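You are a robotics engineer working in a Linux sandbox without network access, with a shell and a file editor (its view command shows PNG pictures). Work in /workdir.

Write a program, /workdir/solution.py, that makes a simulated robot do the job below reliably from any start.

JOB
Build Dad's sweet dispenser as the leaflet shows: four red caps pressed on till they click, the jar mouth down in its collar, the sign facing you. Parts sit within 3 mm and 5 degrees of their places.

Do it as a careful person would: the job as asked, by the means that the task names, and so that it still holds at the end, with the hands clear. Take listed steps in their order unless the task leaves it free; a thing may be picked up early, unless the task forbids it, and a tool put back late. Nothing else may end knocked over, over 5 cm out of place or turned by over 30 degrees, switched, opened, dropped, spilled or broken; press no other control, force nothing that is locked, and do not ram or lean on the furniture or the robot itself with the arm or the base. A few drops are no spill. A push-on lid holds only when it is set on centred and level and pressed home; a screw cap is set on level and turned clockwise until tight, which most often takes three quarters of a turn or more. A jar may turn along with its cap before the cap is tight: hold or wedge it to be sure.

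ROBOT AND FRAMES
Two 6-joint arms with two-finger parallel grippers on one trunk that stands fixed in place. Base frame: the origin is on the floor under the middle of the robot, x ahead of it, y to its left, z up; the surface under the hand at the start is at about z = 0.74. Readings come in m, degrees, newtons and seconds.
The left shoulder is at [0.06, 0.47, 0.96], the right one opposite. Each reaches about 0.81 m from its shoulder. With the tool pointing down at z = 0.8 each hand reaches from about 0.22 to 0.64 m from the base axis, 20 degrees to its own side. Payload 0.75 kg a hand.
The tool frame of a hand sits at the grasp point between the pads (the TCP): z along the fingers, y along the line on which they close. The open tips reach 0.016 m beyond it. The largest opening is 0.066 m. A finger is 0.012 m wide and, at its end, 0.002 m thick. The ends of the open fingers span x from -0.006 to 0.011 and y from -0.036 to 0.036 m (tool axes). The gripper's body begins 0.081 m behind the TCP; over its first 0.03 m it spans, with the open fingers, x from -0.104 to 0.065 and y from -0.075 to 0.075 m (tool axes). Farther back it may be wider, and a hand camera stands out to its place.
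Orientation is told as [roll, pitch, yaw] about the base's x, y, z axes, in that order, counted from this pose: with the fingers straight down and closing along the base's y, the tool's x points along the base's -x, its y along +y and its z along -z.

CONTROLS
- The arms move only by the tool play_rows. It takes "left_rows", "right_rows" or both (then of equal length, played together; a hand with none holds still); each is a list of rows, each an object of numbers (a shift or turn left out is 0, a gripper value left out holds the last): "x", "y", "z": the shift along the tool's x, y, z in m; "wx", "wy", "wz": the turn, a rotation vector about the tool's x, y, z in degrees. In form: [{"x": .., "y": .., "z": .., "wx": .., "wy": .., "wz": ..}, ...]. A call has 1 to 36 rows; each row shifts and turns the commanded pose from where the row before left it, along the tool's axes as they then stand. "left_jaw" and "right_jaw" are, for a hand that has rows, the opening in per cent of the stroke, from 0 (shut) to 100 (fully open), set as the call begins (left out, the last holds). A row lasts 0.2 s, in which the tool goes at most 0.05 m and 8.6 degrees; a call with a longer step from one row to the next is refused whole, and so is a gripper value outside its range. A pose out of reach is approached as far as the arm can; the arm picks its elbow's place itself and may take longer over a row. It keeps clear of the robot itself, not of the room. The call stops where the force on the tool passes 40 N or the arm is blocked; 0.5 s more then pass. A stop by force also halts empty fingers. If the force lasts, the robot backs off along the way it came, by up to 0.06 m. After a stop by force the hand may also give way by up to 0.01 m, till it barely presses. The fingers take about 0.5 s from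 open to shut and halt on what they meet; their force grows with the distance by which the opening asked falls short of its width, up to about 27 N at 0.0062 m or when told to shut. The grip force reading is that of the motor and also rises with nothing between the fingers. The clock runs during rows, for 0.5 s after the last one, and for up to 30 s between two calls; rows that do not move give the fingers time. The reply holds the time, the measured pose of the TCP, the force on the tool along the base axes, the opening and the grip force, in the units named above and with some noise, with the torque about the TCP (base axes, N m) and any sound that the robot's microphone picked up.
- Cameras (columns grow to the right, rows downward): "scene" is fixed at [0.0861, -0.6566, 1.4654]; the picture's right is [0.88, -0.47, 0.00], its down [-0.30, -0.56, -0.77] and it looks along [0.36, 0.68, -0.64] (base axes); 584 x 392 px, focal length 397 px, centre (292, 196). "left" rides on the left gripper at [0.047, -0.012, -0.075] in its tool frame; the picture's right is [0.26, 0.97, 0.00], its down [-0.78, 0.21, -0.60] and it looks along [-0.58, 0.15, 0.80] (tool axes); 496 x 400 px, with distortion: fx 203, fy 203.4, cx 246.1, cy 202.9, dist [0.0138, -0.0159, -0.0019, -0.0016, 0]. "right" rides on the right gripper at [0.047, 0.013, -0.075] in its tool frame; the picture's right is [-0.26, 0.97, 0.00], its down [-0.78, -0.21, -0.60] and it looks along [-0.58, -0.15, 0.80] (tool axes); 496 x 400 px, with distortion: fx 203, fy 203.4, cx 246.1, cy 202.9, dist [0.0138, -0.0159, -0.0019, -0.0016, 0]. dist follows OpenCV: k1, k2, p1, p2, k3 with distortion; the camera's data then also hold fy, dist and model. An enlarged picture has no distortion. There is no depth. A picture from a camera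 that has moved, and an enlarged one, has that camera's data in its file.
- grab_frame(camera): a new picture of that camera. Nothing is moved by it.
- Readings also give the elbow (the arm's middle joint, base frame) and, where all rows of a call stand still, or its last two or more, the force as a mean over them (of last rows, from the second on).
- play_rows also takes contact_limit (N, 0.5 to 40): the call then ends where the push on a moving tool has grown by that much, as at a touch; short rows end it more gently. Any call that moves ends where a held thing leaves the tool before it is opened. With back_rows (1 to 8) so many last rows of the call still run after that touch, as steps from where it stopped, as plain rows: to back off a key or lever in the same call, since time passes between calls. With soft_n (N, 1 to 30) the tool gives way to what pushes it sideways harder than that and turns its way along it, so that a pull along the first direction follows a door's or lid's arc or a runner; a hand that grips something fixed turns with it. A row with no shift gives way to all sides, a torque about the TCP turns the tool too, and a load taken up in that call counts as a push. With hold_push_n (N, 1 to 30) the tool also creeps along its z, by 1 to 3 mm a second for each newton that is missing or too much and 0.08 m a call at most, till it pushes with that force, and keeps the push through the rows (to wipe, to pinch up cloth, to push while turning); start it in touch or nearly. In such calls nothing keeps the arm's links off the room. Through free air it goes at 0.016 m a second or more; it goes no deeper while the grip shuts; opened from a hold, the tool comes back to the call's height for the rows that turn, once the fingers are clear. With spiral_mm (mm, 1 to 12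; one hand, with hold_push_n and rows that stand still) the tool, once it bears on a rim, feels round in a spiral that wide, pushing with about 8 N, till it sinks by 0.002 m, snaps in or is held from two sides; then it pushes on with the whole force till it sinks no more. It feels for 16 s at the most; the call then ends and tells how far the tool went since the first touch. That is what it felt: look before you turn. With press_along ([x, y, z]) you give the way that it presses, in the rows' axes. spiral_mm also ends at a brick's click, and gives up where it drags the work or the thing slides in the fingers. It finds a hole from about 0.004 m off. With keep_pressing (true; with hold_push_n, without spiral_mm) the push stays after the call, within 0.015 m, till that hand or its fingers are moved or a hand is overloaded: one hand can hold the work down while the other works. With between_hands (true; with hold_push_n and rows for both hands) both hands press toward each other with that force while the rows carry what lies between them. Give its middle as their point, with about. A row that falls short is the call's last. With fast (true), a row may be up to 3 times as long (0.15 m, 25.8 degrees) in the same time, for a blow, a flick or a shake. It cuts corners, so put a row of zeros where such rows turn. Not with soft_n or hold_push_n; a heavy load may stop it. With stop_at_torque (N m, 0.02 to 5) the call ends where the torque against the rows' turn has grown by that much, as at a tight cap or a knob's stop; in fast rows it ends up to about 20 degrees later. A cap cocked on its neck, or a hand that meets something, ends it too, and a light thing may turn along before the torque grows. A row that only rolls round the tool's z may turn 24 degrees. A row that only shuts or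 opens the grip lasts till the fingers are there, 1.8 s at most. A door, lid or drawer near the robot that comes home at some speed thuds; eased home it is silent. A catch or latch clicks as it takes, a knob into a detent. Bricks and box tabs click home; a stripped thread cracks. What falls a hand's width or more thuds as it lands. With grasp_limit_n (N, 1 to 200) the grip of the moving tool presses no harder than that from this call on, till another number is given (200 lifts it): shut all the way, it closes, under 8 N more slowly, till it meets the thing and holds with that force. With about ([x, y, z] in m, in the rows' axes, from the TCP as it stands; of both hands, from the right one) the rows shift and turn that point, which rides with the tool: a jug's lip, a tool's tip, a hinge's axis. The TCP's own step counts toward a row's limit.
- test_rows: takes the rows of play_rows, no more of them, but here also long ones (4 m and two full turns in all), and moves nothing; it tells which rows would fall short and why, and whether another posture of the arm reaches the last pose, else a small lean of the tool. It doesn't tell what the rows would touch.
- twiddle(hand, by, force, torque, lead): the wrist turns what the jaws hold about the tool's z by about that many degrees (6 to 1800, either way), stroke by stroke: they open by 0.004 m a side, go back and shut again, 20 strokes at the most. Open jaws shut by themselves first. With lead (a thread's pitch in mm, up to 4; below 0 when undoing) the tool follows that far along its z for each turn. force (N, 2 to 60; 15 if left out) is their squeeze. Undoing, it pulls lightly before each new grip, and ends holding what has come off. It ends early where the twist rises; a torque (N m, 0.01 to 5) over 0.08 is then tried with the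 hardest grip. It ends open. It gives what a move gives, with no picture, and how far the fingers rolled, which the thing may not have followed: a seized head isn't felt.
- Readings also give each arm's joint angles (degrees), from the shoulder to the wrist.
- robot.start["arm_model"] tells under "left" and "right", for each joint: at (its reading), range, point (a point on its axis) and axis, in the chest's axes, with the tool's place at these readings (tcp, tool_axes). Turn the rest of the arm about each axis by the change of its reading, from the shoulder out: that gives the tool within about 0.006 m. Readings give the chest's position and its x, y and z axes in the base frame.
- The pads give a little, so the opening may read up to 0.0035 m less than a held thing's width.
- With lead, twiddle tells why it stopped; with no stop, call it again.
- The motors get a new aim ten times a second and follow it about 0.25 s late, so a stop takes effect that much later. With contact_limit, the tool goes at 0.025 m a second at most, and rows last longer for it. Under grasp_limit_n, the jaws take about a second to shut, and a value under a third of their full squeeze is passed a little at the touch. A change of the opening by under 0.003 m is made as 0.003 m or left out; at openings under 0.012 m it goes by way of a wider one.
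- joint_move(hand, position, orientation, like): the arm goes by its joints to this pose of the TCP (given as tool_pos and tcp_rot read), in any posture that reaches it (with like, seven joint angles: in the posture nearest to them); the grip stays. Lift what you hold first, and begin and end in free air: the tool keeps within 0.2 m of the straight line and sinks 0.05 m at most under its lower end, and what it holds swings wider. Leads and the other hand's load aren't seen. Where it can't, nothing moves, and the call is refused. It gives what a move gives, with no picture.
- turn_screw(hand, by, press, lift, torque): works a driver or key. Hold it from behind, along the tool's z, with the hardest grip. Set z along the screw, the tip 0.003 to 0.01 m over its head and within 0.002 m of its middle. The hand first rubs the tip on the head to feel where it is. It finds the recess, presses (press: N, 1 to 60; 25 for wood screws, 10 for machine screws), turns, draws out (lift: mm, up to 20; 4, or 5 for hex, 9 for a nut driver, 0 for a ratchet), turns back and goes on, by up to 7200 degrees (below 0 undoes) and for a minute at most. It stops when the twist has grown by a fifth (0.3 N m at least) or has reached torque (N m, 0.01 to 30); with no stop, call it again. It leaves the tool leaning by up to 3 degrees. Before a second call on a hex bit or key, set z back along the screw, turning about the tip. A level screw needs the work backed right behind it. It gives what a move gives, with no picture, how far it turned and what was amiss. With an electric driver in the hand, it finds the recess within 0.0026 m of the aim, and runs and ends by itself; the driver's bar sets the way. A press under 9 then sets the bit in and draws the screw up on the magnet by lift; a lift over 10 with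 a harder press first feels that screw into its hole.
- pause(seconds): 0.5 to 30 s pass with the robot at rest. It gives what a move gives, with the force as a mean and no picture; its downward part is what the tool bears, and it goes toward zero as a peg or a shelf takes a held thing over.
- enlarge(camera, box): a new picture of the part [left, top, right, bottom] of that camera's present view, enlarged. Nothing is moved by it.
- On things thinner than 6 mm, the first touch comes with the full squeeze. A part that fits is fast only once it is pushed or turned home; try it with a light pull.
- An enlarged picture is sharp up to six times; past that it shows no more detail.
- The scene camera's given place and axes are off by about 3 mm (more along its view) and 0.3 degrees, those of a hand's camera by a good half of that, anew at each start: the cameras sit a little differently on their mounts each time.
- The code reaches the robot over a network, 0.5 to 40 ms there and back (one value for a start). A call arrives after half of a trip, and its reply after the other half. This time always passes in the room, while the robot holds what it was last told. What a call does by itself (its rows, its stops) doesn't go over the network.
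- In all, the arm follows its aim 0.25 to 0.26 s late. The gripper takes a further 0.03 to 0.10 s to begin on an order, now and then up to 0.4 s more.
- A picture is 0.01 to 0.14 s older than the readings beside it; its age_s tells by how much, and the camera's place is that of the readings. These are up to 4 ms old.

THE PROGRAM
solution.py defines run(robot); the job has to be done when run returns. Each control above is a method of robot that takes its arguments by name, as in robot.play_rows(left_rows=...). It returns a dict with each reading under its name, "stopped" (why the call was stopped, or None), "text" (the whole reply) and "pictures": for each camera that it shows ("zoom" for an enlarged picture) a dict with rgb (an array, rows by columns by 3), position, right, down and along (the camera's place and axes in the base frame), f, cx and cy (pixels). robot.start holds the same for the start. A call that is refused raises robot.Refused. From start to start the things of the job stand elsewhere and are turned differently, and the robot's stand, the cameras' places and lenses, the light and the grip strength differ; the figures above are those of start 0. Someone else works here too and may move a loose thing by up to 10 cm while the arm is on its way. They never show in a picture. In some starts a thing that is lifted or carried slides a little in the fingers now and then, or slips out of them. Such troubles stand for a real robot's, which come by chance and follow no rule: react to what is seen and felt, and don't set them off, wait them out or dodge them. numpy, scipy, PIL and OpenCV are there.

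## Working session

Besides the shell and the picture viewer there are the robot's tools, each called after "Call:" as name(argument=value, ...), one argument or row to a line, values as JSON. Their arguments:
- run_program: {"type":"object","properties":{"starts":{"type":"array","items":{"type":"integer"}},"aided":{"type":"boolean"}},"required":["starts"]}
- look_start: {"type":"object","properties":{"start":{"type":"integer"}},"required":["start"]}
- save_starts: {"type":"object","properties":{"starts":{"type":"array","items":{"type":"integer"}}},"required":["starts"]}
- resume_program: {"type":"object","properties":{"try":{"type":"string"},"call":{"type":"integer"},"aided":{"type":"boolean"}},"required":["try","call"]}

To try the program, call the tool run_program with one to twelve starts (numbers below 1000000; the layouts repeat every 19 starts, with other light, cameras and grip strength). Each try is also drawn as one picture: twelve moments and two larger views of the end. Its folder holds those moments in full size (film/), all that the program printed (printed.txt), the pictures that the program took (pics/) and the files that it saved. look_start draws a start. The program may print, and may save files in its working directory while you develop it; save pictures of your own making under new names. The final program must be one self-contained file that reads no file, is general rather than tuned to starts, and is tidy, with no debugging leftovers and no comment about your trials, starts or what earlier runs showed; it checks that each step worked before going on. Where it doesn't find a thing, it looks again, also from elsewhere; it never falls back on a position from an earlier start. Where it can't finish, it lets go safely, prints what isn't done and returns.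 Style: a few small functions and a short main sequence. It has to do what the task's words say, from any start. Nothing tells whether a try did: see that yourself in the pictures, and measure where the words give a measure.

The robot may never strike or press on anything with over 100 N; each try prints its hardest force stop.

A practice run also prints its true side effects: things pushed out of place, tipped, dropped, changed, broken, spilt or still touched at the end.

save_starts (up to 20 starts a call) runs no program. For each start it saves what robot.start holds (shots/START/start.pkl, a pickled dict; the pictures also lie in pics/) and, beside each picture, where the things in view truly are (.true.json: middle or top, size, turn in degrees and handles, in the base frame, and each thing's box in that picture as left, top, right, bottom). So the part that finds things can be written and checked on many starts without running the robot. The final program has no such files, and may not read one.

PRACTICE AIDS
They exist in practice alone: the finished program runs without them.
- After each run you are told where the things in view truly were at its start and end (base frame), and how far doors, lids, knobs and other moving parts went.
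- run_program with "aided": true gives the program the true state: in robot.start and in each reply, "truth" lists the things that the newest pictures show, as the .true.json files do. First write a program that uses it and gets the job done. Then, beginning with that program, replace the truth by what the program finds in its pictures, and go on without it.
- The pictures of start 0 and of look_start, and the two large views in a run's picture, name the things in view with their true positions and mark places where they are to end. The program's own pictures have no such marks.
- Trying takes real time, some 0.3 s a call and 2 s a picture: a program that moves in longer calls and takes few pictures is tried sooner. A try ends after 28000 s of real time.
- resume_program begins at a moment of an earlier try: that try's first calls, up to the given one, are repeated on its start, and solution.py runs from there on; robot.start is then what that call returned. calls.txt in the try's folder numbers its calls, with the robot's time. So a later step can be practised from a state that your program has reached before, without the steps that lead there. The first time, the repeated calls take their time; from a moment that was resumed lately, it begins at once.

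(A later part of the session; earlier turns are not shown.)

View /tmp/pan2.png

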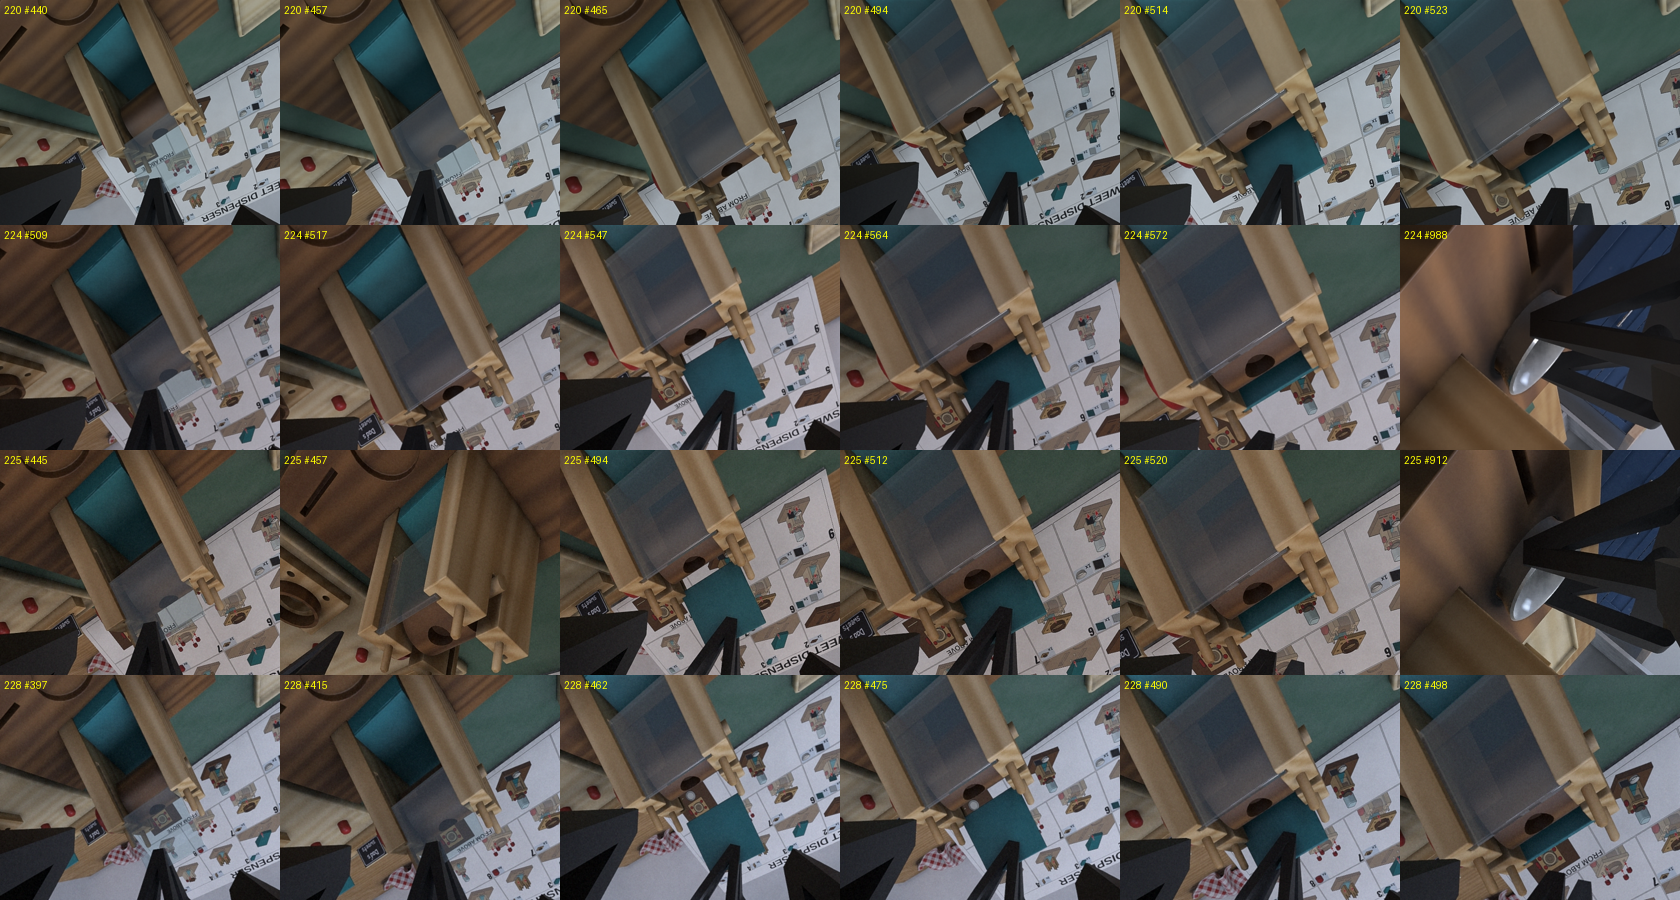

